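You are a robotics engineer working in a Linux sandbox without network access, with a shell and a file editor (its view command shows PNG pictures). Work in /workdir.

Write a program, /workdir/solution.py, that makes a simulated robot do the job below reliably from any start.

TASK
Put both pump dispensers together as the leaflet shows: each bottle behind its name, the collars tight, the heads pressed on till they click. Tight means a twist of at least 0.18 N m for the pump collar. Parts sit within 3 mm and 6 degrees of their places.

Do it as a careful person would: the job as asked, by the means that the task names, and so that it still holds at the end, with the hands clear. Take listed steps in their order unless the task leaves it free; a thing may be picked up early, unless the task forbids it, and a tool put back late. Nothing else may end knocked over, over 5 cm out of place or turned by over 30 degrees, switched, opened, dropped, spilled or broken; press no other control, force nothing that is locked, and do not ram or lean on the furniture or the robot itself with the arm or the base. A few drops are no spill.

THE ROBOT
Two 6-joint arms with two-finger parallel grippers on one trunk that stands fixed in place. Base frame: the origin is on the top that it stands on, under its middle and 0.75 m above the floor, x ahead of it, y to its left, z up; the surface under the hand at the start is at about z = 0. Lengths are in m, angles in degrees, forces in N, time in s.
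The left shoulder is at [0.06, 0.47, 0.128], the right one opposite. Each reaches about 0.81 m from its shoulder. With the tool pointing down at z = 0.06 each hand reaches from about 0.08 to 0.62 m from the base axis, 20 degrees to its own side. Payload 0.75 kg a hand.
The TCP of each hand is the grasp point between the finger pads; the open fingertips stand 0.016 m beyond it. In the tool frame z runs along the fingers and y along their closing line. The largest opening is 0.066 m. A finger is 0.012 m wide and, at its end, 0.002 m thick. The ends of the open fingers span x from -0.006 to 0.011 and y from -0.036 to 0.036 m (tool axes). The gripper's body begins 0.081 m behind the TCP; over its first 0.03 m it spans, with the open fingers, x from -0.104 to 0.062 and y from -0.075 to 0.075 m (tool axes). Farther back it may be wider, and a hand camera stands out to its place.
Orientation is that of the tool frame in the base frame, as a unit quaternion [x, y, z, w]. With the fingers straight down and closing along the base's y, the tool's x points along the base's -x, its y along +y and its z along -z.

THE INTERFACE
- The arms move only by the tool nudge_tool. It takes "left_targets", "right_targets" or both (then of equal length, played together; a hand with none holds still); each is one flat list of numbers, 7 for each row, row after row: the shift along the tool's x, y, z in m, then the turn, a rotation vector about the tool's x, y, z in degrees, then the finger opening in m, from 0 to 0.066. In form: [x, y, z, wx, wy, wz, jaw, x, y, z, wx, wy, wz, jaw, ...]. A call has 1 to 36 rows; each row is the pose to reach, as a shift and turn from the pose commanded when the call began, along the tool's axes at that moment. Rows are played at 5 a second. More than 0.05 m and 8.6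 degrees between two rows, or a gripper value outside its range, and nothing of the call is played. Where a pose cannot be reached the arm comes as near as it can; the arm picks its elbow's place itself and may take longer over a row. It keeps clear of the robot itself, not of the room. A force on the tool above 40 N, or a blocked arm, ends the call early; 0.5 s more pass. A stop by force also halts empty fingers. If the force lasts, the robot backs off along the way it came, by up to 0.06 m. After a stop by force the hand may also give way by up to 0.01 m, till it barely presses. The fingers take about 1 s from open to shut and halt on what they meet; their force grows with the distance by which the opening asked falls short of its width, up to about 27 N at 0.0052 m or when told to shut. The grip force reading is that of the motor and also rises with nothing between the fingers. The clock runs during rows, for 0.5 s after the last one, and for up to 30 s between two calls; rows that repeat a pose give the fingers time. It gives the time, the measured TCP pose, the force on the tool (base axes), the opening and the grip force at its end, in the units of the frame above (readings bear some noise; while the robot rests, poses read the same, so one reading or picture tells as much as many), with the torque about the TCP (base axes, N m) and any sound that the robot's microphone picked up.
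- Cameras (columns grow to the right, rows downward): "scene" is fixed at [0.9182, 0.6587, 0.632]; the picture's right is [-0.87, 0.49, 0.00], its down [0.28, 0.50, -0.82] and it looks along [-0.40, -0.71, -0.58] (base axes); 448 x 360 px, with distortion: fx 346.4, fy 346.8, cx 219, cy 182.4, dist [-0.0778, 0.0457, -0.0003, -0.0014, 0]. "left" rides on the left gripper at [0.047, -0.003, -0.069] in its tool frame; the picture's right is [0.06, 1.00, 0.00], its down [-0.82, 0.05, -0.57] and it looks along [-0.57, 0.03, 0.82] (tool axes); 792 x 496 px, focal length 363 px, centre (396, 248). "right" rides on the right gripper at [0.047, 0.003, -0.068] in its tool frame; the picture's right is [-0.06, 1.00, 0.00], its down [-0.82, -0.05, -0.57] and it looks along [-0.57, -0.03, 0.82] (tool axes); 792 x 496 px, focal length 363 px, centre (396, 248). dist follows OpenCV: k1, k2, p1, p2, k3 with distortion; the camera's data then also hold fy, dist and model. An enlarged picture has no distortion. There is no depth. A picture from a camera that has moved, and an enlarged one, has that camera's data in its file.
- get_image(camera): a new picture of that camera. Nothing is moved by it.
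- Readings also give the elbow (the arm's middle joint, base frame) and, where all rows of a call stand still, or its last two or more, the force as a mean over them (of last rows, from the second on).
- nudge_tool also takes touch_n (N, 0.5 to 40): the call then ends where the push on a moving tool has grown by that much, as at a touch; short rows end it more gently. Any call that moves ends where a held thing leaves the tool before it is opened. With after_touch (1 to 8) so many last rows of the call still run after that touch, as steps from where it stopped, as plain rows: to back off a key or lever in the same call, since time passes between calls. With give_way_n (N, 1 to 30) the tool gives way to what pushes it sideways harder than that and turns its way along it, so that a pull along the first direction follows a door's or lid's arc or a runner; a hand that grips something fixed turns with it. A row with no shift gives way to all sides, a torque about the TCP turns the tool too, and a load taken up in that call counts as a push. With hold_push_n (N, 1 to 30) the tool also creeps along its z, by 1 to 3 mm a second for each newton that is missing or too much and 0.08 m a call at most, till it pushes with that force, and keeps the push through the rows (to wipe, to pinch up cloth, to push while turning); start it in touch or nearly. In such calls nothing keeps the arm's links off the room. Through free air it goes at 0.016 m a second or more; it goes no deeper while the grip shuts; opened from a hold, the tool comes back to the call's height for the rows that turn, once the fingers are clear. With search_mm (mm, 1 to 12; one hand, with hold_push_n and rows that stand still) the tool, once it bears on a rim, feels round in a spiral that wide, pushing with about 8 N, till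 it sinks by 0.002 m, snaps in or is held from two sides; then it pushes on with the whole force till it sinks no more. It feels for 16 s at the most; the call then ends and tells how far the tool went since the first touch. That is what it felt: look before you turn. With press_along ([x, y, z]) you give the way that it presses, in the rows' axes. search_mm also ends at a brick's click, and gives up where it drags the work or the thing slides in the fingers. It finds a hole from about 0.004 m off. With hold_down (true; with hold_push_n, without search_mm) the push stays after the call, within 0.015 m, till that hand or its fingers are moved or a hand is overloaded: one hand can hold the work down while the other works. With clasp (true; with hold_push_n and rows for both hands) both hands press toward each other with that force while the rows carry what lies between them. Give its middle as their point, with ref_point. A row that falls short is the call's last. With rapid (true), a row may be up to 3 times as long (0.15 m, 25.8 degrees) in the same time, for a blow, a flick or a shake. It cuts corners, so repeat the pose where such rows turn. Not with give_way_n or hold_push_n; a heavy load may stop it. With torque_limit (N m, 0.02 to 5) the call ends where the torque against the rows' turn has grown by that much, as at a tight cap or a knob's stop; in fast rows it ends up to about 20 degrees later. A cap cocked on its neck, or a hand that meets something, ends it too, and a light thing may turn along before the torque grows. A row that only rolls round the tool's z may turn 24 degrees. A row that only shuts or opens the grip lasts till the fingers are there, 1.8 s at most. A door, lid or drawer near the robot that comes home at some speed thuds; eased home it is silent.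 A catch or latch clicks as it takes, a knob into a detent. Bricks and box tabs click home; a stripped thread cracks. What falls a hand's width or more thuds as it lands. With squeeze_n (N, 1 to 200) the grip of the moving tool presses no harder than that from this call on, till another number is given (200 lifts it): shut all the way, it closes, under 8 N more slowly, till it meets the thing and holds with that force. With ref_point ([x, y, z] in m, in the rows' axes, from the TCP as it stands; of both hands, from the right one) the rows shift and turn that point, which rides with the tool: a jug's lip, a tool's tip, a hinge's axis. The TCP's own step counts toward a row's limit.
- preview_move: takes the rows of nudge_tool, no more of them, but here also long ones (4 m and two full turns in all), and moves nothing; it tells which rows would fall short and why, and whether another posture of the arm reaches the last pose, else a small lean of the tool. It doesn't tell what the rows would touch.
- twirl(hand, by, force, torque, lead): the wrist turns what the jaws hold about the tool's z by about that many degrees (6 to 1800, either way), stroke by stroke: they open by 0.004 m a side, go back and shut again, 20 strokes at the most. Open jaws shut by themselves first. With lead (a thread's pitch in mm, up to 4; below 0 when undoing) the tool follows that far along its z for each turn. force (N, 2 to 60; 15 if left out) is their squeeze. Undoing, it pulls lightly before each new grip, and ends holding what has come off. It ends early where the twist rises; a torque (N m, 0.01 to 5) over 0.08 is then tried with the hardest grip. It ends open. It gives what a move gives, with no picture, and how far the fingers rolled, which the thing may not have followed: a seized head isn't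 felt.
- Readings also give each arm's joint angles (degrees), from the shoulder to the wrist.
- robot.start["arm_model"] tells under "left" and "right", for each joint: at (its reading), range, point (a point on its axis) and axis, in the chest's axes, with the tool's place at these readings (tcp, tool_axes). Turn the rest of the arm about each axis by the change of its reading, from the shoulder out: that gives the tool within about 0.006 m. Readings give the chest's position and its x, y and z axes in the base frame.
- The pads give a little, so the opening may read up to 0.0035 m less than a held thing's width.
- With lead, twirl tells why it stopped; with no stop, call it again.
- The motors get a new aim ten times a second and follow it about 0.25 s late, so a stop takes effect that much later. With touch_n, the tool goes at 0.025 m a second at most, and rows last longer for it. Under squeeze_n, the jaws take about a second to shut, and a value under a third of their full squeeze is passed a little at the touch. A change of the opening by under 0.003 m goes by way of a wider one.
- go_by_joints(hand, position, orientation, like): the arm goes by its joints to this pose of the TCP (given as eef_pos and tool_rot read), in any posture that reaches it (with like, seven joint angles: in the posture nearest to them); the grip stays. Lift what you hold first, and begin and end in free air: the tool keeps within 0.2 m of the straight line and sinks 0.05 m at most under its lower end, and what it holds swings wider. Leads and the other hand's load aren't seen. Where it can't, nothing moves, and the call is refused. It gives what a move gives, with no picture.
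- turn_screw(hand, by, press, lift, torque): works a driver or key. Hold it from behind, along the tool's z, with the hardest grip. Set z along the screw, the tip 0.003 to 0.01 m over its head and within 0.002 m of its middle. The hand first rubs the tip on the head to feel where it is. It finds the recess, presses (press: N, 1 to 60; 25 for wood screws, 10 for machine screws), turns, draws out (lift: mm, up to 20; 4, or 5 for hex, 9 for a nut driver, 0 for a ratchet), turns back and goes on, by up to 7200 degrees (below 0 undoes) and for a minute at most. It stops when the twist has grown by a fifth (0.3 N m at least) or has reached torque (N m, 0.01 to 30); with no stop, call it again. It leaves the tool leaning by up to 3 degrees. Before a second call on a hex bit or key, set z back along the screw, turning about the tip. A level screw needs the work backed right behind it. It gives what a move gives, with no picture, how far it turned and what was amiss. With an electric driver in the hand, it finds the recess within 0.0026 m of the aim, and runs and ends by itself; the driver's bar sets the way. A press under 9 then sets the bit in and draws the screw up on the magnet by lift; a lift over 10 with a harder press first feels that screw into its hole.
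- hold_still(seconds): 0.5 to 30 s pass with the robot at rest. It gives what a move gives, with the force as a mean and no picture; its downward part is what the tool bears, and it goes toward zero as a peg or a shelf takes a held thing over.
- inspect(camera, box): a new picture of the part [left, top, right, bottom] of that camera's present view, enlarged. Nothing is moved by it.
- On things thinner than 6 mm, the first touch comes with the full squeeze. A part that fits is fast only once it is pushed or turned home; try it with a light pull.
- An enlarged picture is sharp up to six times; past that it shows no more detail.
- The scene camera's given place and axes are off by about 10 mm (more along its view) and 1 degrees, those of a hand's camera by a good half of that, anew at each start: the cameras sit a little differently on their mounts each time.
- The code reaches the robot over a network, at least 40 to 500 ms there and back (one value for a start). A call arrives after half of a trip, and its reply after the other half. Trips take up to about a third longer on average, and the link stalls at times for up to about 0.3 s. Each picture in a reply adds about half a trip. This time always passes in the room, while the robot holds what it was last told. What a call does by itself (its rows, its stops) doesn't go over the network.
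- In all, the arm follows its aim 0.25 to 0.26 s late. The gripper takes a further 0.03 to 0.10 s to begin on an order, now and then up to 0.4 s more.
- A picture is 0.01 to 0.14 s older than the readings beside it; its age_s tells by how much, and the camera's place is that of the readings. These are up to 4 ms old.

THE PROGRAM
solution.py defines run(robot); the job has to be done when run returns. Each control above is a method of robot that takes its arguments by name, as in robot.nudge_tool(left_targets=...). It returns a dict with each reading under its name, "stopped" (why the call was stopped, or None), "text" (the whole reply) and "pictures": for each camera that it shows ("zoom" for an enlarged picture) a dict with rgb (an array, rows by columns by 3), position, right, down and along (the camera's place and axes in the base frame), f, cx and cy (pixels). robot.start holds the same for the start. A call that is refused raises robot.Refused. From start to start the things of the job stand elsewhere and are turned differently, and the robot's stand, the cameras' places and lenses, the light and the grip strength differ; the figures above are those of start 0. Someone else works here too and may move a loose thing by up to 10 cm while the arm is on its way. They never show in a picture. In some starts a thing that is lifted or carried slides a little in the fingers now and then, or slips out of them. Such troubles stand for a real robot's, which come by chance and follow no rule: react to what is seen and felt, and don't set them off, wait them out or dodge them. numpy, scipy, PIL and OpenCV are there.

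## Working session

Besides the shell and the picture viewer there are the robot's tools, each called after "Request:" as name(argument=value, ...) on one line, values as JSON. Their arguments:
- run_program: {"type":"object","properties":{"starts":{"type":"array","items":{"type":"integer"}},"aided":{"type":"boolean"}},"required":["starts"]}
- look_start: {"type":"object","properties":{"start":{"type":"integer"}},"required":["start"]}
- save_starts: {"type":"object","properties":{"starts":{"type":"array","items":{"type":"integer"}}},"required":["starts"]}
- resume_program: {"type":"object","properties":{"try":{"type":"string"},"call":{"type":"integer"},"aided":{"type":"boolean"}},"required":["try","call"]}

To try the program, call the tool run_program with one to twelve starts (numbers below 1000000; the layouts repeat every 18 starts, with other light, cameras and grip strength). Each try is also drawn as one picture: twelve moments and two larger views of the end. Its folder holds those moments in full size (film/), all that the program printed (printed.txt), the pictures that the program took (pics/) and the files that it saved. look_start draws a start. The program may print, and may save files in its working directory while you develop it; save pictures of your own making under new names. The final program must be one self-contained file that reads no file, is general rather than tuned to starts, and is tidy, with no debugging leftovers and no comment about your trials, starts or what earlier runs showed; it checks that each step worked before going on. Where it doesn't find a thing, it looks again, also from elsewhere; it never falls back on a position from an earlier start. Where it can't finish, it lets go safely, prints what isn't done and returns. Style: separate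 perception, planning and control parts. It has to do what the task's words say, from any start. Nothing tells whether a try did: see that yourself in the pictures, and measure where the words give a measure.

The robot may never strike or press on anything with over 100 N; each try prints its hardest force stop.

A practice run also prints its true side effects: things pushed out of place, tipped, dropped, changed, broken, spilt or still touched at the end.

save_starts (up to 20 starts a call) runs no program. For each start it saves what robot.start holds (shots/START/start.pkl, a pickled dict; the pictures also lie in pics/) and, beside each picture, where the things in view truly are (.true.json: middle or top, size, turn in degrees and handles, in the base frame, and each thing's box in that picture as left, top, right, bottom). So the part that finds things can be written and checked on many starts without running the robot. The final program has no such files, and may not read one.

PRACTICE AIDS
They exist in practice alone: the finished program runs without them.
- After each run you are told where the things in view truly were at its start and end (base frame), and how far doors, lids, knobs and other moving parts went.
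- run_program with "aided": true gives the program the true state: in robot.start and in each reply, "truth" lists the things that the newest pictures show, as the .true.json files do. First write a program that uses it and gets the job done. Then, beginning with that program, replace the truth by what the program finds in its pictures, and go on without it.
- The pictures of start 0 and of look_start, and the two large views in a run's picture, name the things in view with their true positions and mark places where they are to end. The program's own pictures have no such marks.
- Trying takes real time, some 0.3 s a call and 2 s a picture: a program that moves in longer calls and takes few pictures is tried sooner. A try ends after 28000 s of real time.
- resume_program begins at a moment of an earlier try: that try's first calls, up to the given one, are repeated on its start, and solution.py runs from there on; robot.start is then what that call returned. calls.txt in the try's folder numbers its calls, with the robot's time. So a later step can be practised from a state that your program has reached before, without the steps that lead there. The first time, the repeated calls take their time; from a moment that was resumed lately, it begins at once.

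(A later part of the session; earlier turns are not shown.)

```bash
cd /workdir/dev && cat src/a_geometry.py src/b_solids.py src/c_things.py
```

```text
import copy
import itertools
from dataclasses import dataclass

import cv2
import numpy as np
from scipy.optimize import least_squares
from scipy.spatial import ConvexHull
from scipy.spatial.transform import Rotation


class Trouble(Exception):
    """A step did not work out."""


class Stopped(Trouble):
    """The robot ended a move early."""


class HolderMoved(Trouble):
    """The holder is not where it was."""


# --------------------------------------------------------------------------
# Geometry
# --------------------------------------------------------------------------

UP = np.array([0.0, 0.0, 1.0])


def unit(v):
    v = np.asarray(v, float)
    return v / np.maximum(np.linalg.norm(v, axis=-1, keepdims=True), 1e-12)


def wrap(angle, period=360.0):
    return (angle + period / 2) % period - period / 2


def turn(rotvec):
    return cv2.Rodrigues(np.radians(np.asarray(rotvec, float)))[0]


def rotvec_of(matrix):
    return Rotation.from_matrix(matrix).as_rotvec(degrees=True)


def about_y(angle):
    return turn([0, angle, 0])


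def about_z(angle):
    return turn([0, 0, angle])


def bearing(v):
    return float(np.degrees(np.arctan2(v[1], v[0])))


def level_length(v):
    return np.hypot(v[..., 0], v[..., 1])


def swing(a, b):
    """The shortest rotation that takes direction a to direction b."""
    axis = np.cross(unit(a), unit(b))
    return turn(unit(axis) * np.degrees(np.arctan2(np.linalg.norm(axis), unit(a) @ unit(b))))


def grid(*spans):
    """All combinations of symmetric ranges, each given as (half width, step)."""
    axes = [np.arange(-round(half / step), round(half / step) + 1) * step for half, step in spans]
    return np.stack(np.meshgrid(*axes, indexing="ij"), -1).reshape(-1, len(spans)).astype(float)


class Pose:
    """A rigid transform; `@` applies it to another pose or to points."""

    def __init__(self, p=(0, 0, 0), R=None):
        self.p = np.array(p, float)
        self.R = np.eye(3) if R is None else np.array(R, float)

    def __matmul__(self, other):
        if isinstance(other, Pose):
            return Pose(self.R @ other.p + self.p, self.R @ other.R)
        return np.asarray(other, float) @ self.R.T + self.p

    def inverse(self):
        return Pose(-self.R.T @ self.p, self.R.T)

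    def shifted(self, shift):
        return Pose(self.p + shift, self.R)

    def raised(self, height):
        return self.shifted(UP * height)

    def turned(self, angle):
        return Pose(self.p, about_z(angle) @ self.R)

    def swung(self, rotvec, pivot):
        """Turned by a rotation vector about a point."""
        return Pose(pivot, turn(rotvec)) @ self.shifted(-pivot)

    def stepped(self, step):
        """Shifted by step[:3] and turned about its own origin by the rotation vector step[3:]."""
        return Pose(self.p + step[:3], turn(step[3:]) @ self.R)

    def step_from(self, other):
        return np.concatenate([self.p - other.p, rotvec_of(self.R @ other.R.T)])

    def upright(self):
        return Pose(self.p, swing(self.R[:, 2], UP) @ self.R)

    def standing(self, height):
        """Upright, with its origin at that height."""
        return Pose((*self.p[:2], height), about_z(self.yaw))

    @property
    def yaw(self):
        return bearing(self.upright().R[:, 0])

    @property
    def lean(self):
        return float(np.degrees(np.arccos(np.clip(self.R[2, 2], -1, 1))))


# --------------------------------------------------------------------------
# Solids: each tells its outline as seen from an eye, and what it hides
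# --------------------------------------------------------------------------

SKIN = 0.12


def along(a, b, count):
    share = (np.arange(count)[:, None] + 0.5) / count
    return a + share * (b - a)


def samples_for(length, spacing):
    return int(round(round(length / 4) * 4 / spacing))


def outline_rows(points, tangents, normals):
    """Edge points with their tangents and normals; SKIN times the normal leads out of the solid."""
    rows = np.empty((len(points), 9))
    rows[:, :3], rows[:, 3:6], rows[:, 6:] = points, tangents, normals
    return rows


class Lathe:
    """A body turned about z. The profile runs counter-clockwise through (radius, height) corners;
    those that show as an edge have their rounding as a third entry."""

    def __init__(self, profile, at=(0, 0, 0)):
        self.profile, self.at = profile, np.array(at, float)
        self.corners = np.array([c[:2] for c in profile], float)
        self.following = np.roll(self.corners, -1, 0)
        self.faces = unit((self.following - self.corners)[:, ::-1] * [1, -1])

    def ring(self, i, eye, spacing):
        r, z, rounding = self.profile[i]
        before, after = self.faces[i - 1], self.faces[i]
        angle = np.arctan2(eye[1], eye[0]) + along(0, 2 * np.pi, max(12, samples_for(2 * np.pi * r, spacing)))
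        out = np.hstack([np.cos(angle), np.sin(angle), 0 * angle])
        sight = np.stack([out @ eye - r, np.full(len(out), eye[2] - z)], 1)
        middle, grazing = unit(before + after), unit(sight[:, ::-1] * [1, -1])
        against_background = (sight @ before) * (sight @ after) < 0
        normal = np.where(against_background[:, None], grazing * np.sign(grazing @ middle)[:, None], middle)
        inset = rounding * ((before + after) / (1 + before @ after) - normal)
        place, normal = np.array([r, z]) - inset, normal + inset / SKIN
        return outline_rows(self.at + place[:, :1] * out + place[:, 1:] * UP, out[:, [1, 0, 2]] * [-1, 1, 0],
                            normal[:, :1] * out + normal[:, 1:] * UP)

    def flanks(self, i, eye, spacing):
        (r, z), (r2, z2), (nr, nz) = self.corners[i], self.following[i], self.faces[i]
        cosine = (r - nz / nr * (eye[2] - z)) / max(np.hypot(eye[0], eye[1]), 1e-6)
        for side in (-1, 1) if abs(cosine) < 0.95 else ():
            angle = np.arctan2(eye[1], eye[0]) + side * np.arccos(cosine)
            out = np.array([np.cos(angle), np.sin(angle), 0])
            a, b = self.at + r * out + z * UP, self.at + r2 * out + z2 * UP
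            yield outline_rows(along(a, b, max(2, samples_for(z2 - z, spacing))), unit(b - a), nr * out + nz * UP)

    def outline(self, eye, spacing):
        rows = []
        for i, corner in enumerate(self.profile):
            if len(corner) == 3:
                rows.append(self.ring(i, eye - self.at, spacing))
            if self.faces[i, 0] > 0.3 and self.following[i, 1] - corner[1] > 2.5:
                rows.extend(self.flanks(i, eye - self.at, spacing))
        return np.vstack(rows)

    def hides(self, points, eye):
        p, d = points - self.at, eye - points + 1e-9
        (r, z), (r2, z2) = self.corners.T, self.following.T
        pp, pd, dd = ((a[:, :2] * b[:, :2]).sum(1, keepdims=True) for a, b in ((p, p), (p, d), (d, d)))
        flat = np.abs(z2 - z) < 1e-6
        t = (z - p[:, 2:]) / d[:, 2:]
        square = pp + 2 * t * pd + t * t * dd
        hit = flat & (t > 0) & (t < 1) & ((square - r * r) * (square - r2 * r2) < 0)
        slope = (r2 - r) / np.where(flat, 1, z2 - z)
        r0, dr = r + slope * (p[:, 2:] - z), slope * d[:, 2:]
        a, b = dd - dr ** 2 + 1e-12, pd - r0 * dr
        root = b * b - a * (pp - r0 ** 2)
        for sign in (-1, 1):
            t = (-b + sign * np.sqrt(np.abs(root))) / a
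            height = p[:, 2:] + t * d[:, 2:]
            hit |= (root > 0) & (t > 0) & (t < 1) & ((height - z) * (height - z2) < 0)
        return hit.any(1)


class Block:
    """A box that only hides things; its edges, where they count, are given as Lines."""

    def __init__(self, low, high):
        self.low, self.high = np.minimum(low, high), np.maximum(low, high)

    def outline(self, eye, spacing):
        return np.zeros((0, 9))

    def hides(self, points, eye):
        d = eye - points + 1e-9
        a, b = (self.low - points) / d, (self.high - points) / d
        return np.maximum(np.minimum(a, b).max(1), 0) < np.minimum(np.maximum(a, b).min(1), 1)


class Lines:
    """Straight edges, each as (one end, other end, outward direction)."""

    def __init__(self, lines):
        self.lines = np.array(lines, float)

    def outline(self, eye, spacing):
        return np.vstack([
            outline_rows(along(a, b, max(2, samples_for(np.linalg.norm(b - a), spacing))), unit(b - a), unit(out))
            for a, b, out in self.lines])

    def hides(self, points, eye):
        return np.zeros(len(points), bool)


class Print(Lines):
    """Lines on a flat face; they do not show when that is seen edge on."""

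    def outline(self, eye, spacing):
        rows = super().outline(eye, spacing)
        return rows[(unit(eye - rows[:, :3]) * rows[:, 6:]).sum(1) > 0.2]


class Rods(Lines):
    """Rounded edges of a given radius, each as (one end of its axis, other end, outward direction)."""

    def __init__(self, lines, radius):
        super().__init__(lines)
        self.radius = radius

    def outline(self, eye, spacing):
        rows = super().outline(eye, spacing)
        rims = tube_outline(rows[:, :3], rows[:, 3:6], self.radius, eye)
        return rims[(rims[:, 6:] * np.tile(rows[:, 6:], (2, 1))).sum(1) > 0.7]


def tube_outline(axis, tangents, radius, eye):
    sight = eye - axis
    sight -= tangents * (sight * tangents).sum(1, keepdims=True)
    sine = np.minimum(radius / np.linalg.norm(sight, axis=1, keepdims=True), 1)
    across = np.cross(tangents, unit(sight)) * np.sqrt(1 - sine ** 2)
    normals = [unit(sight) * sine + side * across for side in (-1, 1)]
    return np.vstack([outline_rows(axis + radius * n, tangents, n) for n in normals])


class Sphere:
    def __init__(self, radius, at):
        self.radius, self.at = radius, np.array(at, float)

    def outline(self, eye, spacing):
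        sight = eye - self.at
        sine = self.radius / np.linalg.norm(sight)
        angle = along(0, 2 * np.pi, max(12, samples_for(2 * np.pi * self.radius, spacing)))
        first = unit(np.cross(sight, [1e-3, 0, 1]))
        out = np.cos(angle) * first + np.sin(angle) * np.cross(unit(sight), first)
        normals = out * np.sqrt(1 - sine ** 2) + unit(sight) * sine
        return outline_rows(self.at + self.radius * normals, np.cross(unit(sight), out), normals)

    def hides(self, points, eye):
        d, to = unit(eye - points), self.at - points
        ahead = (d * to).sum(1)
        return (ahead > 0) & ((to * to).sum(1) - ahead ** 2 < self.radius ** 2)


class Coil:
    """A wire wound about z; `rise` lists (turns, height) along it."""

    def __init__(self, radius, wire, rise):
        self.radius, self.wire, self.rise = radius, wire, np.array(rise, float)

    def centre_line(self, turns):
        angle = 2 * np.pi * turns
        return np.stack([self.radius * np.cos(angle), self.radius * np.sin(angle), np.interp(turns, *self.rise.T)], 1)

    def outline(self, eye, spacing):
        turns = along(self.rise[0, 0], self.rise[-1, 0], int(150 / spacing))[:, 0]
        axis = self.centre_line(turns)
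        return tube_outline(axis, unit(self.centre_line(turns + 1e-4) - axis), self.wire, eye)

    def hides(self, points, eye):
        axis = self.centre_line(np.linspace(self.rise[0, 0], self.rise[-1, 0], 360))
        d = unit(eye - points)
        ahead = d @ axis.T - (d * points).sum(1)[:, None]
        square = (points ** 2).sum(1)[:, None] - 2 * points @ axis.T + (axis ** 2).sum(1)
        return ((ahead > 2) & (square - ahead ** 2 < self.wire ** 2)).any(1)


class Shape:
    """Solids in one frame, with the spacing of the points that stand for their edges."""

    def __init__(self, solids, spacing):
        self.solids, self.spacing = list(solids), spacing

    def hides(self, points, eye):
        return np.any([solid.hides(points, eye) for solid in self.solids], axis=0)

    def outline(self, eye, spacing):
        return np.vstack([solid.outline(eye, spacing) for solid in self.solids])

    def edges(self, eye):
        """Points and tangents of the edges that can be seen from the eye."""
        rows = self.outline(eye, self.spacing)
        rows = rows[~self.hides(rows[:, :3] + SKIN * rows[:, 6:], eye)]
        return rows[:, :3], rows[:, 3:6]


class Placed:
    """A shape at a pose, as one solid of a larger shape."""

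    def __init__(self, shape, pose):
        self.shape, self.pose, self.back = shape, pose, pose.inverse()

    def outline(self, eye, spacing):
        rows = self.shape.outline(self.back @ eye, spacing)
        return outline_rows(self.pose @ rows[:, :3], rows[:, 3:6] @ self.back.R, rows[:, 6:] @ self.back.R)

    def hides(self, points, eye):
        return self.shape.hides(self.back @ points, self.back @ eye)


# --------------------------------------------------------------------------
# The things of the kit. Each has its origin in the middle of its foot.
# --------------------------------------------------------------------------

SIDES = {"right": -1, "left": 1}
SIGNS = list(itertools.product((-1, 1), repeat=2))
TRAY_TOP, TRAY_LOW, TRAY_HIGH = 8.0, (-52.2, -51.9), (262.3, 152.1)
POCKET_Y, POCKET_IN, POCKET_LIP, POCKET_OUT, POCKET_FLOOR, POCKET_TOP = 45.8, 25.5, 27.6, 32.7, 12.0, 38.0


def rectangle(x0, x1, y0, y1, z, out=1.0, up=1.0, trim=0.0):
    """The four level edges of a rectangle, as Lines and Rods take them."""
    y0, y1 = sorted((y0, y1))
    return ([((x0 + trim, y, z), (x1 - trim, y, z), (0, way * out, up)) for y, way in ((y0, -1), (y1, 1))]
            + [((x, y0 + trim, z), (x, y1 - trim, z), (way * out, 0, up)) for x, way in ((x0, -1), (x1, 1))])


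def column(radius, low, high, at=(0, 0, 0)):
    """Points on the side of an upright cylinder."""
    angles = np.linspace(0, 2 * np.pi, max(6, int(radius)), endpoint=False)
    return np.array([(radius * np.cos(a), radius * np.sin(a), z)
                     for a in angles for z in np.linspace(low, high, 2 + int((high - low) / 12))]) + at


@dataclass(eq=False)
class Kind:
    name: str
    shape: Shape
    bulk: np.ndarray    # points on its surface, to keep the hand clear of it
    home: tuple         # where its foot is on the tray: ahead of the bottle, inward, up
    width: float        # across the place where it is gripped
    grip: float         # height of that place
    seat: float         # height of its foot over the bottle's foot when it is in place
    entry: float        # height over its seat at which it enters its narrow fit
    release: float      # height over its seat down to which the hand brings it
    period: float = 0   # the turn after which it fits again; 0 if it is round

    @property
    def height(self):
        return self.bulk[:, 2].max()


BOTTLE_LABEL = Shape([Print([((25.25, -18, z), (25.25, 18, z), (1, 0, 0)) for z in (43.5, 65.5)]
                            + [((25.25, y, 43.5), (25.25, y, 65.5), (1, 0, 0)) for y in (-18, 18)])], 1.7)
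BOTTLE = Kind(
    "bottle",
    Shape([Lathe([(14.35, 88), (16.5, 88), (16.5, 104, 0.7), (14.35, 104, 0.7)]),
           Rods([((17.9 * a, 17.9 * b, 4), (17.9 * a, 17.9 * b, 72), (a, b, 0)) for a, b in SIGNS], 6.8),
           Rods(rectangle(-22, 22, -22, 22, 76.2, up=0.6, trim=4), 3),
           Block((-25, -18, 0), (25, 18, 76)), Block((-18, -25, 0), (18, 25, 76)), Block((-22, -22, 0), (22, 22, 78))]
          + [Placed(BOTTLE_LABEL, Pose(R=about_z(angle))) for angle in (0, 90, 180, 270)], 1.7),
    np.vstack([column(30, 0, 80), column(16.5, 88, 104)]),
    home=(0, 0, 0), width=33, grip=97, seat=0, entry=26, release=0.5, period=90)
SEAL = Kind(
    "seal",
    Shape([Lathe([(10.85, 0), (11.5, 0), (12.65, 0.45, 0), (12.65, 5.65), (16.1, 5.65, 0.8), (16.1, 10, 0.8),
                  (11.8, 10, 0), (10.85, 8.9, 0)])], 1.5),
    column(16.1, 0, 10), home=(-10, 100, 0), width=32, grip=9.3, seat=98.3, entry=6, release=0.5)
BARREL = Kind(
    "barrel",
    Shape([Lathe([(7.95, 60), (10.5, 60), (10.5, 97.9), (16.1, 97.9, 0.7), (16.1, 107, 0.7), (9.9, 107, 0),
                  (7.95, 104.9, 0)])], 1.5),
    np.vstack([column(4, 0, 50), column(10.5, 50, 90), column(16.1, 98, 107)]),
    home=(85, 0, 0), width=32, grip=104, seat=10.4, entry=52, release=0.5)
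BALL = Kind(
    "ball", Shape([Sphere(5.9, (0, 0, 5.9))], 0.8),
    column(5.9, 0, 11.8), home=(60, 100, 13), width=12, grip=5.6, seat=67, entry=50.5, release=51.5)
SPRING = Kind(
    "spring", Shape([Coil(6.62, 0.78, [(0.25, 0.82), (0.547, 0.82), (5.95, 24.26), (6.25, 24.26)])], 1.2),
    column(7.4, 0, 25), home=(135, 100, 0), width=15, grip=19, seat=79.5, entry=38, release=26.5)
PISTON = Kind(
    "piston",
    Shape([Lathe([(0, 0), (7.66, 0, 0), (7.66, 10.36, 0), (5.35, 10.36), (5.35, 35.4, 0), (3.93, 35.4),
                  (3.93, 42.36, 0), (2.5, 44, 0), (0, 44)])], 1.0),
    np.vstack([column(7.7, 0, 10), column(5.4, 20, 44)]),
    home=(155, 0, 0), width=10.7, grip=29, seat=105, entry=12.5, release=1)
COLLAR = Kind(
    "collar", Shape([Lathe([(6.6, 0), (20.3, 0, 0.6), (20.3, 28, 0.6), (6.6, 28, 0)])], 1.5),
    column(20.4, 0, 28), home=(216.8, 100, 0), width=41, grip=19, seat=93, entry=32, release=9)
HEAD = Kind(
    "head",
    Shape([Lathe([(0, 0), (12.17, 0, 0.4), (12.17, 19.8, 0), (10.42, 22, 0), (0, 22)]),
           Rods([((12, 3.23 * a, 16 + 1.9 * b), (42.9, 3.23 * a, 16 + 1.9 * b), (0, a, b)) for a, b in SIGNS]
                + [((42.9, -3, 16 + 1.9 * b), (42.9, 3, 16 + 1.9 * b), (1, 0, b)) for b in (-1, 1)], 1),
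           Block((0, -3.8, 13.5), (43.5, 3.8, 18.5))], 1.2),
    np.vstack([column(12.2, 0, 22)] + [column(4.2, 13, 19, (x, 0, 0)) for x in (20, 30, 40)]),
    home=(213, 0, 0), width=24.4, grip=14, seat=140, entry=9, release=5, period=360)
KINDS = (BOTTLE, SEAL, BARREL, BALL, SPRING, PISTON, COLLAR, HEAD)
HIDDEN = (BALL, SPRING)
GUIDES = {SEAL: BOTTLE, BARREL: SEAL, BALL: BARREL, SPRING: BARREL, PISTON: BARREL, COLLAR: BARREL, HEAD: COLLAR}
STANDS = {BARREL: (11.05, 15.2, 74), BALL: (2, 5.55, 13.9), PISTON: (8.55, 12.3, 8.2)}


def home_on_tray(kind, inward):
    return Pose(np.multiply(kind.home, (1, inward, 1)))


def tray_shape(inward):
    """The bare tray, whose origin is on its top, under the bottle."""
    solids = [Rods(rectangle(TRAY_LOW[0], TRAY_HIGH[0], TRAY_LOW[1] * inward, TRAY_HIGH[1] * inward, -2.85), 2.85)]
    for kind, (bore, radius, height) in STANDS.items():
        solids.append(Lathe([(bore, 0), (radius, 0), (radius, height, 0.4), (bore, height, 0.4)],
                            home_on_tray(kind, inward).p * (1, 1, 0)))
    return Shape(solids, 3.0)


def stand_bulk(kind, inward):
    _, radius, height = STANDS[kind]
    return column(radius, 0, height, home_on_tray(kind, inward).p * (1, 1, 0))


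def holder_shape():
    """The holder, with its pockets along y and its labels toward x."""
    inner, lip, out = POCKET_IN, POCKET_LIP, POCKET_OUT
    solids = [Rods(rectangle(-37.4, 37.4, -84.9, 84.9, 7.9), 5.1), Block((-41, -88.5, 0), (41, 88.5, 7))]
    for y in (-POCKET_Y, POCKET_Y):
        solids.append(Lines(rectangle(-out, out, y - out, y + out, POCKET_TOP)
                            + rectangle(-inner, inner, y - inner, y + inner, POCKET_TOP - 2, -1, 0.3, 1)
                            + rectangle(-lip, lip, y - lip, y + lip, POCKET_TOP, -0.3, 1, 3)
                            + [((a * out, y + b * out, 13), (a * out, y + b * out, 36), (a, b, 0)) for a, b in SIGNS]))
        for way in (-1, 1):
            solids += [Block((way * (inner + 1), y - out, 0), (way * out, y + out, POCKET_TOP - 1)),
                       Block((-out, y + way * (inner + 1), 0), (out, y + way * out, POCKET_TOP - 1))]
    return Shape(solids, 4.0)


HOLDER = holder_shape()
HOLDER_BULK = np.vstack([grid((32, 8), (32, 8), (0, 1)) + (0, y, POCKET_TOP) for y in (-POCKET_Y, POCKET_Y)]
                        + [grid((40, 20), (90, 15), (0, 1)) + UP * POCKET_FLOOR])
NAME_PLATE = grid((0, 1), (22, 2), (5, 1)) + (POCKET_OUT, 0, 24.5)


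class Assembly:
    """The holder with what each hand has put into it so far, in the holder's frame."""

    def __init__(self):
        self.pockets = {side: Pose((0, way * POCKET_Y, POCKET_FLOOR)) for side, way in SIDES.items()}
        self.fitted = {side: [] for side in SIDES}

    def assign(self, facing, crossed):
        """Notes which way the names face, and whether the right hand's name is the second of them."""
        for side, way in SIDES.items():
            self.pockets[side] = Pose(R=about_z(facing)) @ Pose((0, (-way if crossed else way) * POCKET_Y, POCKET_FLOOR))

    def seat(self, side, kind):
        return self.pockets[side].raised(kind.seat)

    def top(self, side):
        """How high a dispenser has grown, over its pocket's floor."""
        return max([POCKET_TOP - POCKET_FLOOR] + [kind.seat + kind.height for kind in self.fitted[side]])

    def parts(self):
        return [(side, kind) for side, kinds in self.fitted.items() for kind in kinds if kind not in HIDDEN]

    def shape(self, without=None):
        return Shape([HOLDER] + [Placed(kind.shape, self.seat(side, kind))
                                 for side, kind in self.parts() if (side, kind) != without], 3.0)

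    def bulk(self):
        return np.vstack([HOLDER_BULK] + [self.seat(side, kind) @ kind.bulk for side, kind in self.parts()])


def finger_edges(gap):
    """The sharp edges of both fingers, in the tool's frame."""
    y = gap / 2 - 0.1
    lines = np.array([((8.51, y + 2.91, 13.87), (15.71, y + 18.75, -22.13), (1, 1, 0)),
                      ((8.11, y, 15.87), (-1.73, y, 15.98), (0, -1, 1)),
                      ((-1.73, y, 15.98), (-23.87, y + 6.24, -44.02), (-1, -1, 0))])
    return Shape([Lines(np.vstack([lines, lines * (1, -1, 1)]))], 1.5)


def finger_corners(gap, way):
    corners = np.array([(8.2, 2, 16), (8.2, 0, 16), (-1.7, 0, 16), (-1.7, 2, 16), (19.2, 26.2, -39), (19.2, 6, -39),
                        (-32.8, 8.8, -69), (-32.8, 40, -69), (10, 47, -60)])
    return (corners + (0, gap / 2, 0)) * (1, way, 1)
```

```bash
cd /workdir/dev && cat src/d_vision.py src/e_kinematics.py
```

```text
# --------------------------------------------------------------------------
# Perception: matching shapes to the edges in a picture
# --------------------------------------------------------------------------

DIRECTIONS = 12


def sample(image, places):
    places = np.asarray(places, np.float32)
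    return cv2.remap(image, places[..., 0], places[..., 1], cv2.INTER_LINEAR, borderMode=cv2.BORDER_REPLICATE)


class View:
    """A picture with its camera. `masked` marks pixels to ignore, `covers` lists solids that may hide things."""

    def __init__(self, picture, eye):
        self.rgb = np.asarray(picture["rgb"], np.float32)
        self.f = float(picture["f"])
        self.centre = np.array([picture["cx"], picture["cy"]], float) - 0.5
        self.size = np.array(self.rgb.shape[1::-1])
        self.eye = eye
        self.masked = np.zeros(self.rgb.shape[:2], bool)
        self.covers = []
        self.smooth = cv2.GaussianBlur(self.rgb, (0, 0), 0.8)
        self.gx = cv2.Scharr(self.smooth, -1, 1, 0, scale=1 / 32)
        self.gy = cv2.Scharr(self.smooth, -1, 0, 1, scale=1 / 32)
        grain = np.percentile(np.sqrt((self.gx[::3, ::3] ** 2).mean(2)), 40)
        self.faint = 1.6 * grain + 0.1 + 0.008 * cv2.blur(self.smooth.mean(2), (7, 7))
        self._distances = None

    def project(self, points):
        local = (points - self.eye.p) @ self.eye.R
        return self.centre + self.f * local[..., :2] / np.maximum(local[..., 2:], 1.0)

    def ray(self, pixel):
        flat = (np.asarray(pixel, float) - self.centre) / self.f
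        return unit(np.concatenate([flat, np.ones_like(flat[..., :1])], -1)) @ self.eye.R.T

    def on_plane(self, pixel, height):
        ray = self.ray(pixel)
        return self.eye.p + ray * (height - self.eye.p[2]) / np.minimum(ray[..., 2:], -1e-3)

    def scale_at(self, point):
        """Pixels per millimetre."""
        return self.f / max((point - self.eye.p) @ self.eye.R[:, 2], 20.0)

    def mask(self, points, border):
        """Ignores the part of the picture that these points span, and some pixels more."""
        mask = np.zeros(self.masked.shape, np.uint8)
        hull = cv2.convexHull(np.int32(np.clip(self.project(points), -9000, 9000)))
        cv2.fillConvexPoly(mask, hull, 1)
        cv2.polylines(mask, [hull], True, 1, 2 * border)
        self.masked |= mask > 0

    def covered_by(self, solid):
        view = copy.copy(self)
        view.covers = self.covers + [solid]
        return view

    def shows(self, points):
        pixels = self.project(points)
        index = np.clip(np.rint(pixels), 0, self.size - 1).astype(int)
        shown = np.all((pixels > 2) & (pixels < self.size - 3), -1) & ~self.masked[index[..., 1], index[..., 0]]
        for cover in self.covers:
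            shown &= ~cover.hides(points, self.eye.p)
        return shown

    def outline(self, shape, pose, clip=True):
        """The shape's visible edge points, with their pixels and their normals in the picture."""
        points, tangents = shape.edges(pose.inverse() @ self.eye.p)
        points, tangents = pose @ points, tangents @ pose.R.T
        if clip:
            shown = self.shows(points)
            points, tangents = points[shown], tangents[shown]
        pixels = self.project(points)
        return points, pixels, unit(self.project(points + 0.01 * tangents) - pixels)[:, ::-1] * [1, -1]

    def edges_near(self, pixels, normals, reach):
        """For each pixel, the offset along its normal to the likeliest edge, and how clear that is (0 to 1)."""
        offsets = np.arange(-np.ceil(reach) - 0.5, np.ceil(reach) + 0.75, 0.5)
        tangents = normals[:, ::-1] * [-1, 1]
        places = pixels[:, None] + offsets[:, None] * normals[:, None]
        gx, gy = (np.mean([sample(g, places + side * tangents[:, None]) for side in (-1.5, 0, 1.5)], 0)
                  for g in (self.gx, self.gy))
        nx, ny = normals[:, None, :1], normals[:, None, 1:]
        across = np.sqrt(((gx * nx + gy * ny) ** 2).mean(2))
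        askew = np.sqrt(((gy * nx - gx * ny) ** 2).mean(2))
        before, peak, after = across[:, :-2], across[:, 1:-1], across[:, 2:]
        ratio = peak / sample(self.faint, places)[:, 1:-1]
        valid = (peak >= before) & (peak > after) & (askew[:, 1:-1] < 0.45 * peak) & (ratio > 1)
        exact = offsets[1:-1] + 0.25 * (before - after) / np.minimum(before - 2 * peak + after, -1e-6)
        merit = np.where(valid, np.log1p(ratio) * np.exp(-np.minimum((exact / reach) ** 2, 9)), 0)
        best = np.arange(len(pixels)), merit.argmax(1)
        clear = np.where(valid[best], 1 - np.exp(-(ratio[best] - 0.7) / 1.2), 0)
        return np.where(valid[best], exact[best], 0), clear

    def distances(self):
        """For each edge direction, a map of the distance to the nearest such edge; -1 where nothing is seen."""
        if self._distances is None:
            xx, yy, xy = (cv2.GaussianBlur((a * b).mean(2), (0, 0), 0.7)
                          for a, b in ((self.gx, self.gx), (self.gy, self.gy), (self.gx, self.gy)))
            angle = 0.5 * np.arctan2(2 * xy, xx - yy)
            strength = 100 * np.minimum(np.sqrt(np.hypot(xx - yy, 2 * xy)) / self.faint, 150)
            dx, dy = (np.int16(strength * part(angle)) for part in (np.cos, np.sin))
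            thin = (cv2.Canny(dx, dy, 110, 190, L2gradient=True) > 0) & ~self.masked
            maps = []
            for k in range(DIRECTIONS):
                alike = thin & (np.abs(wrap(angle - k * np.pi / DIRECTIONS, np.pi)) < 1.05 * np.pi / DIRECTIONS)
                distance = cv2.distanceTransform(np.uint8(~alike), cv2.DIST_L2, 3)
                maps.append(np.pad(np.where(self.masked, -1, np.minimum(distance, 99)), 1, constant_values=-1))
            self._distances = np.array(maps, np.float32)
        return self._distances


def scan(view, shape, pose, shifts, slack, most=130):
    """How well the shape matches at each of many shifts, with edges counted up to `slack` mm away."""
    points, _, normals = view.outline(shape, pose, clip=False)
    chosen = np.linspace(0, len(points) - 1, min(most, len(points))).astype(int)
    kinds = np.rint(np.arctan2(normals[chosen, 1], normals[chosen, 0]) * DIRECTIONS / np.pi).astype(int) % DIRECTIONS
    local = np.float32((points[chosen] - view.eye.p) @ view.eye.R)
    maps, scores = view.distances(), []
    for batch in np.array_split(np.float32(shifts @ view.eye.R), 1 + len(shifts) // 3000):
        scale = np.float32(view.f) / np.maximum(local[:, 2] + batch[:, 2:], 1)
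        u, v = (np.clip((local[:, k] + batch[:, k:k + 1]) * scale + np.float32(view.centre[k] + 1.5),
                        0, view.size[k] + 1).astype(np.int32) for k in (0, 1))
        distance = maps[kinds, v, u]
        match = np.maximum(1 - (distance / (slack * scale + 1)) ** 2, 0)
        scores.append(np.where(distance < 0, 0.25, match).mean(1))
    return np.concatenate(scores)


def best_apart(shifts, scores, count, apart):
    """Indices of the best scores whose shifts lie some way from each other."""
    scores, chosen = scores.copy(), []
    while len(chosen) < count and np.isfinite(scores.max()):
        chosen.append(int(scores.argmax()))
        scores[np.linalg.norm(shifts - shifts[chosen[-1]], axis=1) < apart] = -np.inf
    return chosen


@dataclass
class Match:
    pose: Pose
    score: float        # share of the visible outline that lies on edges
    count: int          # outline points in view
    info: np.ndarray    # what the pictures tell about the pose, as an inverse covariance


def best_of(matches):
    """The match with the highest score; those that are largely out of view count for less."""
    most = max(max(match.count for match in matches), 1)
    return max(matches, key=lambda match: match.score * min(1.0, 1.5 * match.count / most))


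def edge_equations(view, shape, pose, reach):
    """Linear equations that tie a step of the pose to the edges found near the shape's outline."""
    points, pixels, normals = view.outline(shape, pose)
    if not len(points):
        return np.zeros((0, 6)), np.zeros(0), np.zeros(0)
    offsets, clear = view.edges_near(pixels, normals, reach)
    local = (points - view.eye.p) @ view.eye.R
    depth = np.maximum(local[:, 2:], 1.0)
    pull = np.hstack([normals, -(normals * local[:, :2]).sum(1, keepdims=True) / depth]) * view.f / depth
    pull = pull @ view.eye.R.T
    return np.hstack([pull, np.radians(np.cross(points - pose.p, pull))]), offsets, clear


def stiffness(sigmas, frame=np.eye(3), pivot=(0, 0, 0)):
    """Inverse covariance of a pose, from six deviations along and about a frame's axes at a pivot off its origin."""
    lever = np.eye(6)
    lever[:3, 3:] = np.radians(np.cross(np.eye(3), pivot)).T
    root = np.kron(np.eye(2), frame.T) @ lever / np.reshape(sigmas, (6, 1))
    return root.T @ root


def refine(sights, pose, prior, anchor=None, reaches=(5, 3.5, 2.5, 2, 1.5)):
    """Draws shapes onto edges, given (view, shape) pairs; `prior` is the stiffness that ties the pose to `anchor`."""
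    anchor = anchor or pose
    for reach in reaches:
        slopes, offsets, clear = (np.concatenate(parts) for parts in
                                  zip(*(edge_equations(view, shape, pose, reach) for view, shape in sights)))
        away, step = pose.step_from(anchor), np.zeros(6)
        for width in (0.6 * reach, 0.4 * reach, 0.3 * reach):
            weights = clear / (1 + ((offsets - slopes @ step) / width) ** 2) ** 2
            info = slopes.T @ (slopes * weights[:, None]) / 0.7 ** 2
            step = np.linalg.solve(info + prior, slopes.T @ (weights * offsets) / 0.7 ** 2 - prior @ away)
        pose = pose.stepped(step)
    agreement = clear * np.exp(-0.5 * ((offsets - slopes @ step) / 0.8) ** 2)
    return Match(pose, float(agreement.sum() / max(len(clear), 12)), len(clear), info)


# --------------------------------------------------------------------------
# Kinematics
# --------------------------------------------------------------------------

ELBOW = np.array([59.55, 0.0, 300.0])
FOREARM, HAND = 300.0, 199.8
JOINT_LOW = np.array([-170, -95, 24, -150, -100, -168])
JOINT_HIGH = np.array([170, 68, 170, 150, 122, 168])
JAW_OPEN = 66.0
PINCH = np.array([3.0, 0.0, 13.0])


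def tool_axes(heading, tilt):
    """Fingers down, then tipped by `tilt` toward `heading`, closing level and across it."""
    return about_z(heading) @ about_y(180 - tilt)


class Kinematics:
    """One arm's geometry. `errors` holds the offsets of its six joints, a step of its tool and a rise of its base."""

    def __init__(self, side, errors=np.zeros(13)):
        self.side, self.errors = side, errors
        self.shoulder = np.array([60.0, 470.0 * SIDES[side], 128.0 + errors[12]])
        self.flange = Pose().stepped(errors[6:12])

    def chain(self, joints):
        """The tool's pose, and a point on each joint's axis with that axis."""
        q = joints + self.errors[:6]
        upper = about_z(q[0]) @ about_y(q[1])
        fore = upper @ about_y(q[2]) @ about_z(q[3])
        hand = fore @ about_y(q[4]) @ about_z(q[5])
        elbow = self.shoulder + upper @ ELBOW
        wrist = elbow + FOREARM * fore[:, 2]
        return (Pose(wrist + HAND * hand[:, 2], hand) @ self.flange,
                np.array([self.shoulder, self.shoulder, elbow, wrist, wrist, wrist]),
                np.array([UP, upper[:, 1], upper[:, 1], fore[:, 2], fore[:, 1], hand[:, 2]]))

    def pose(self, joints):
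        return self.chain(joints)[0]

    def jacobian(self, joints, point=(0, 0, 0)):
        """How a point of the tool shifts, and the tool turns, for a degree of each joint."""
        tool, points, axes = self.chain(joints)
        return np.vstack([np.radians(np.cross(axes, tool @ point - points)).T, axes.T])

    def joints(self, pose):
        pose = pose @ self.flange.inverse()
        wrist = pose.p - HAND * pose.R[:, 2] - self.shoulder
        span, upper, bend = np.linalg.norm(wrist), np.linalg.norm(ELBOW), np.arctan2(ELBOW[0], ELBOW[2])
        lift = np.arccos(np.clip((span ** 2 + upper ** 2 - FOREARM ** 2) / (2 * upper * span), -1, 1))
        fold = np.arccos(np.clip((span ** 2 - upper ** 2 - FOREARM ** 2) / (2 * upper * FOREARM), -1, 1))
        arm = np.degrees([np.arctan2(wrist[1], wrist[0]), np.arccos(wrist[2] / span) - lift - bend, fold + bend])
        rest = (about_z(arm[0]) @ about_y(arm[1] + arm[2])).T @ pose.R
        hand = np.arctan2([rest[1, 2], np.hypot(*rest[:2, 2]), rest[2, 1]], [rest[0, 2], rest[2, 2], -rest[2, 0]])
        return np.concatenate([arm, np.degrees(hand)]) - self.errors[:6]

    def margin(self, pose):
        """Degrees left before a joint's limit or a straight wrist; below zero if out of reach."""
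        q = self.joints(pose)
        return min((q - JOINT_LOW).min(), (JOINT_HIGH - q).min(), q[4] - 10)

    def eased(self, pose):
        """The pose, tipped outward as far as it takes to keep the elbow bent."""
        across = about_z(self.heading_to(pose.p))[:, 1]
        poses = [Pose(pose.p, turn(-across * angle) @ pose.R) for angle in range(0, 41, 2)]
        return next((pose for pose in poses if self.joints(pose)[2] > 40), poses[-1])

    def heading_to(self, point):
        return bearing(np.asarray(point) - self.shoulder)
```

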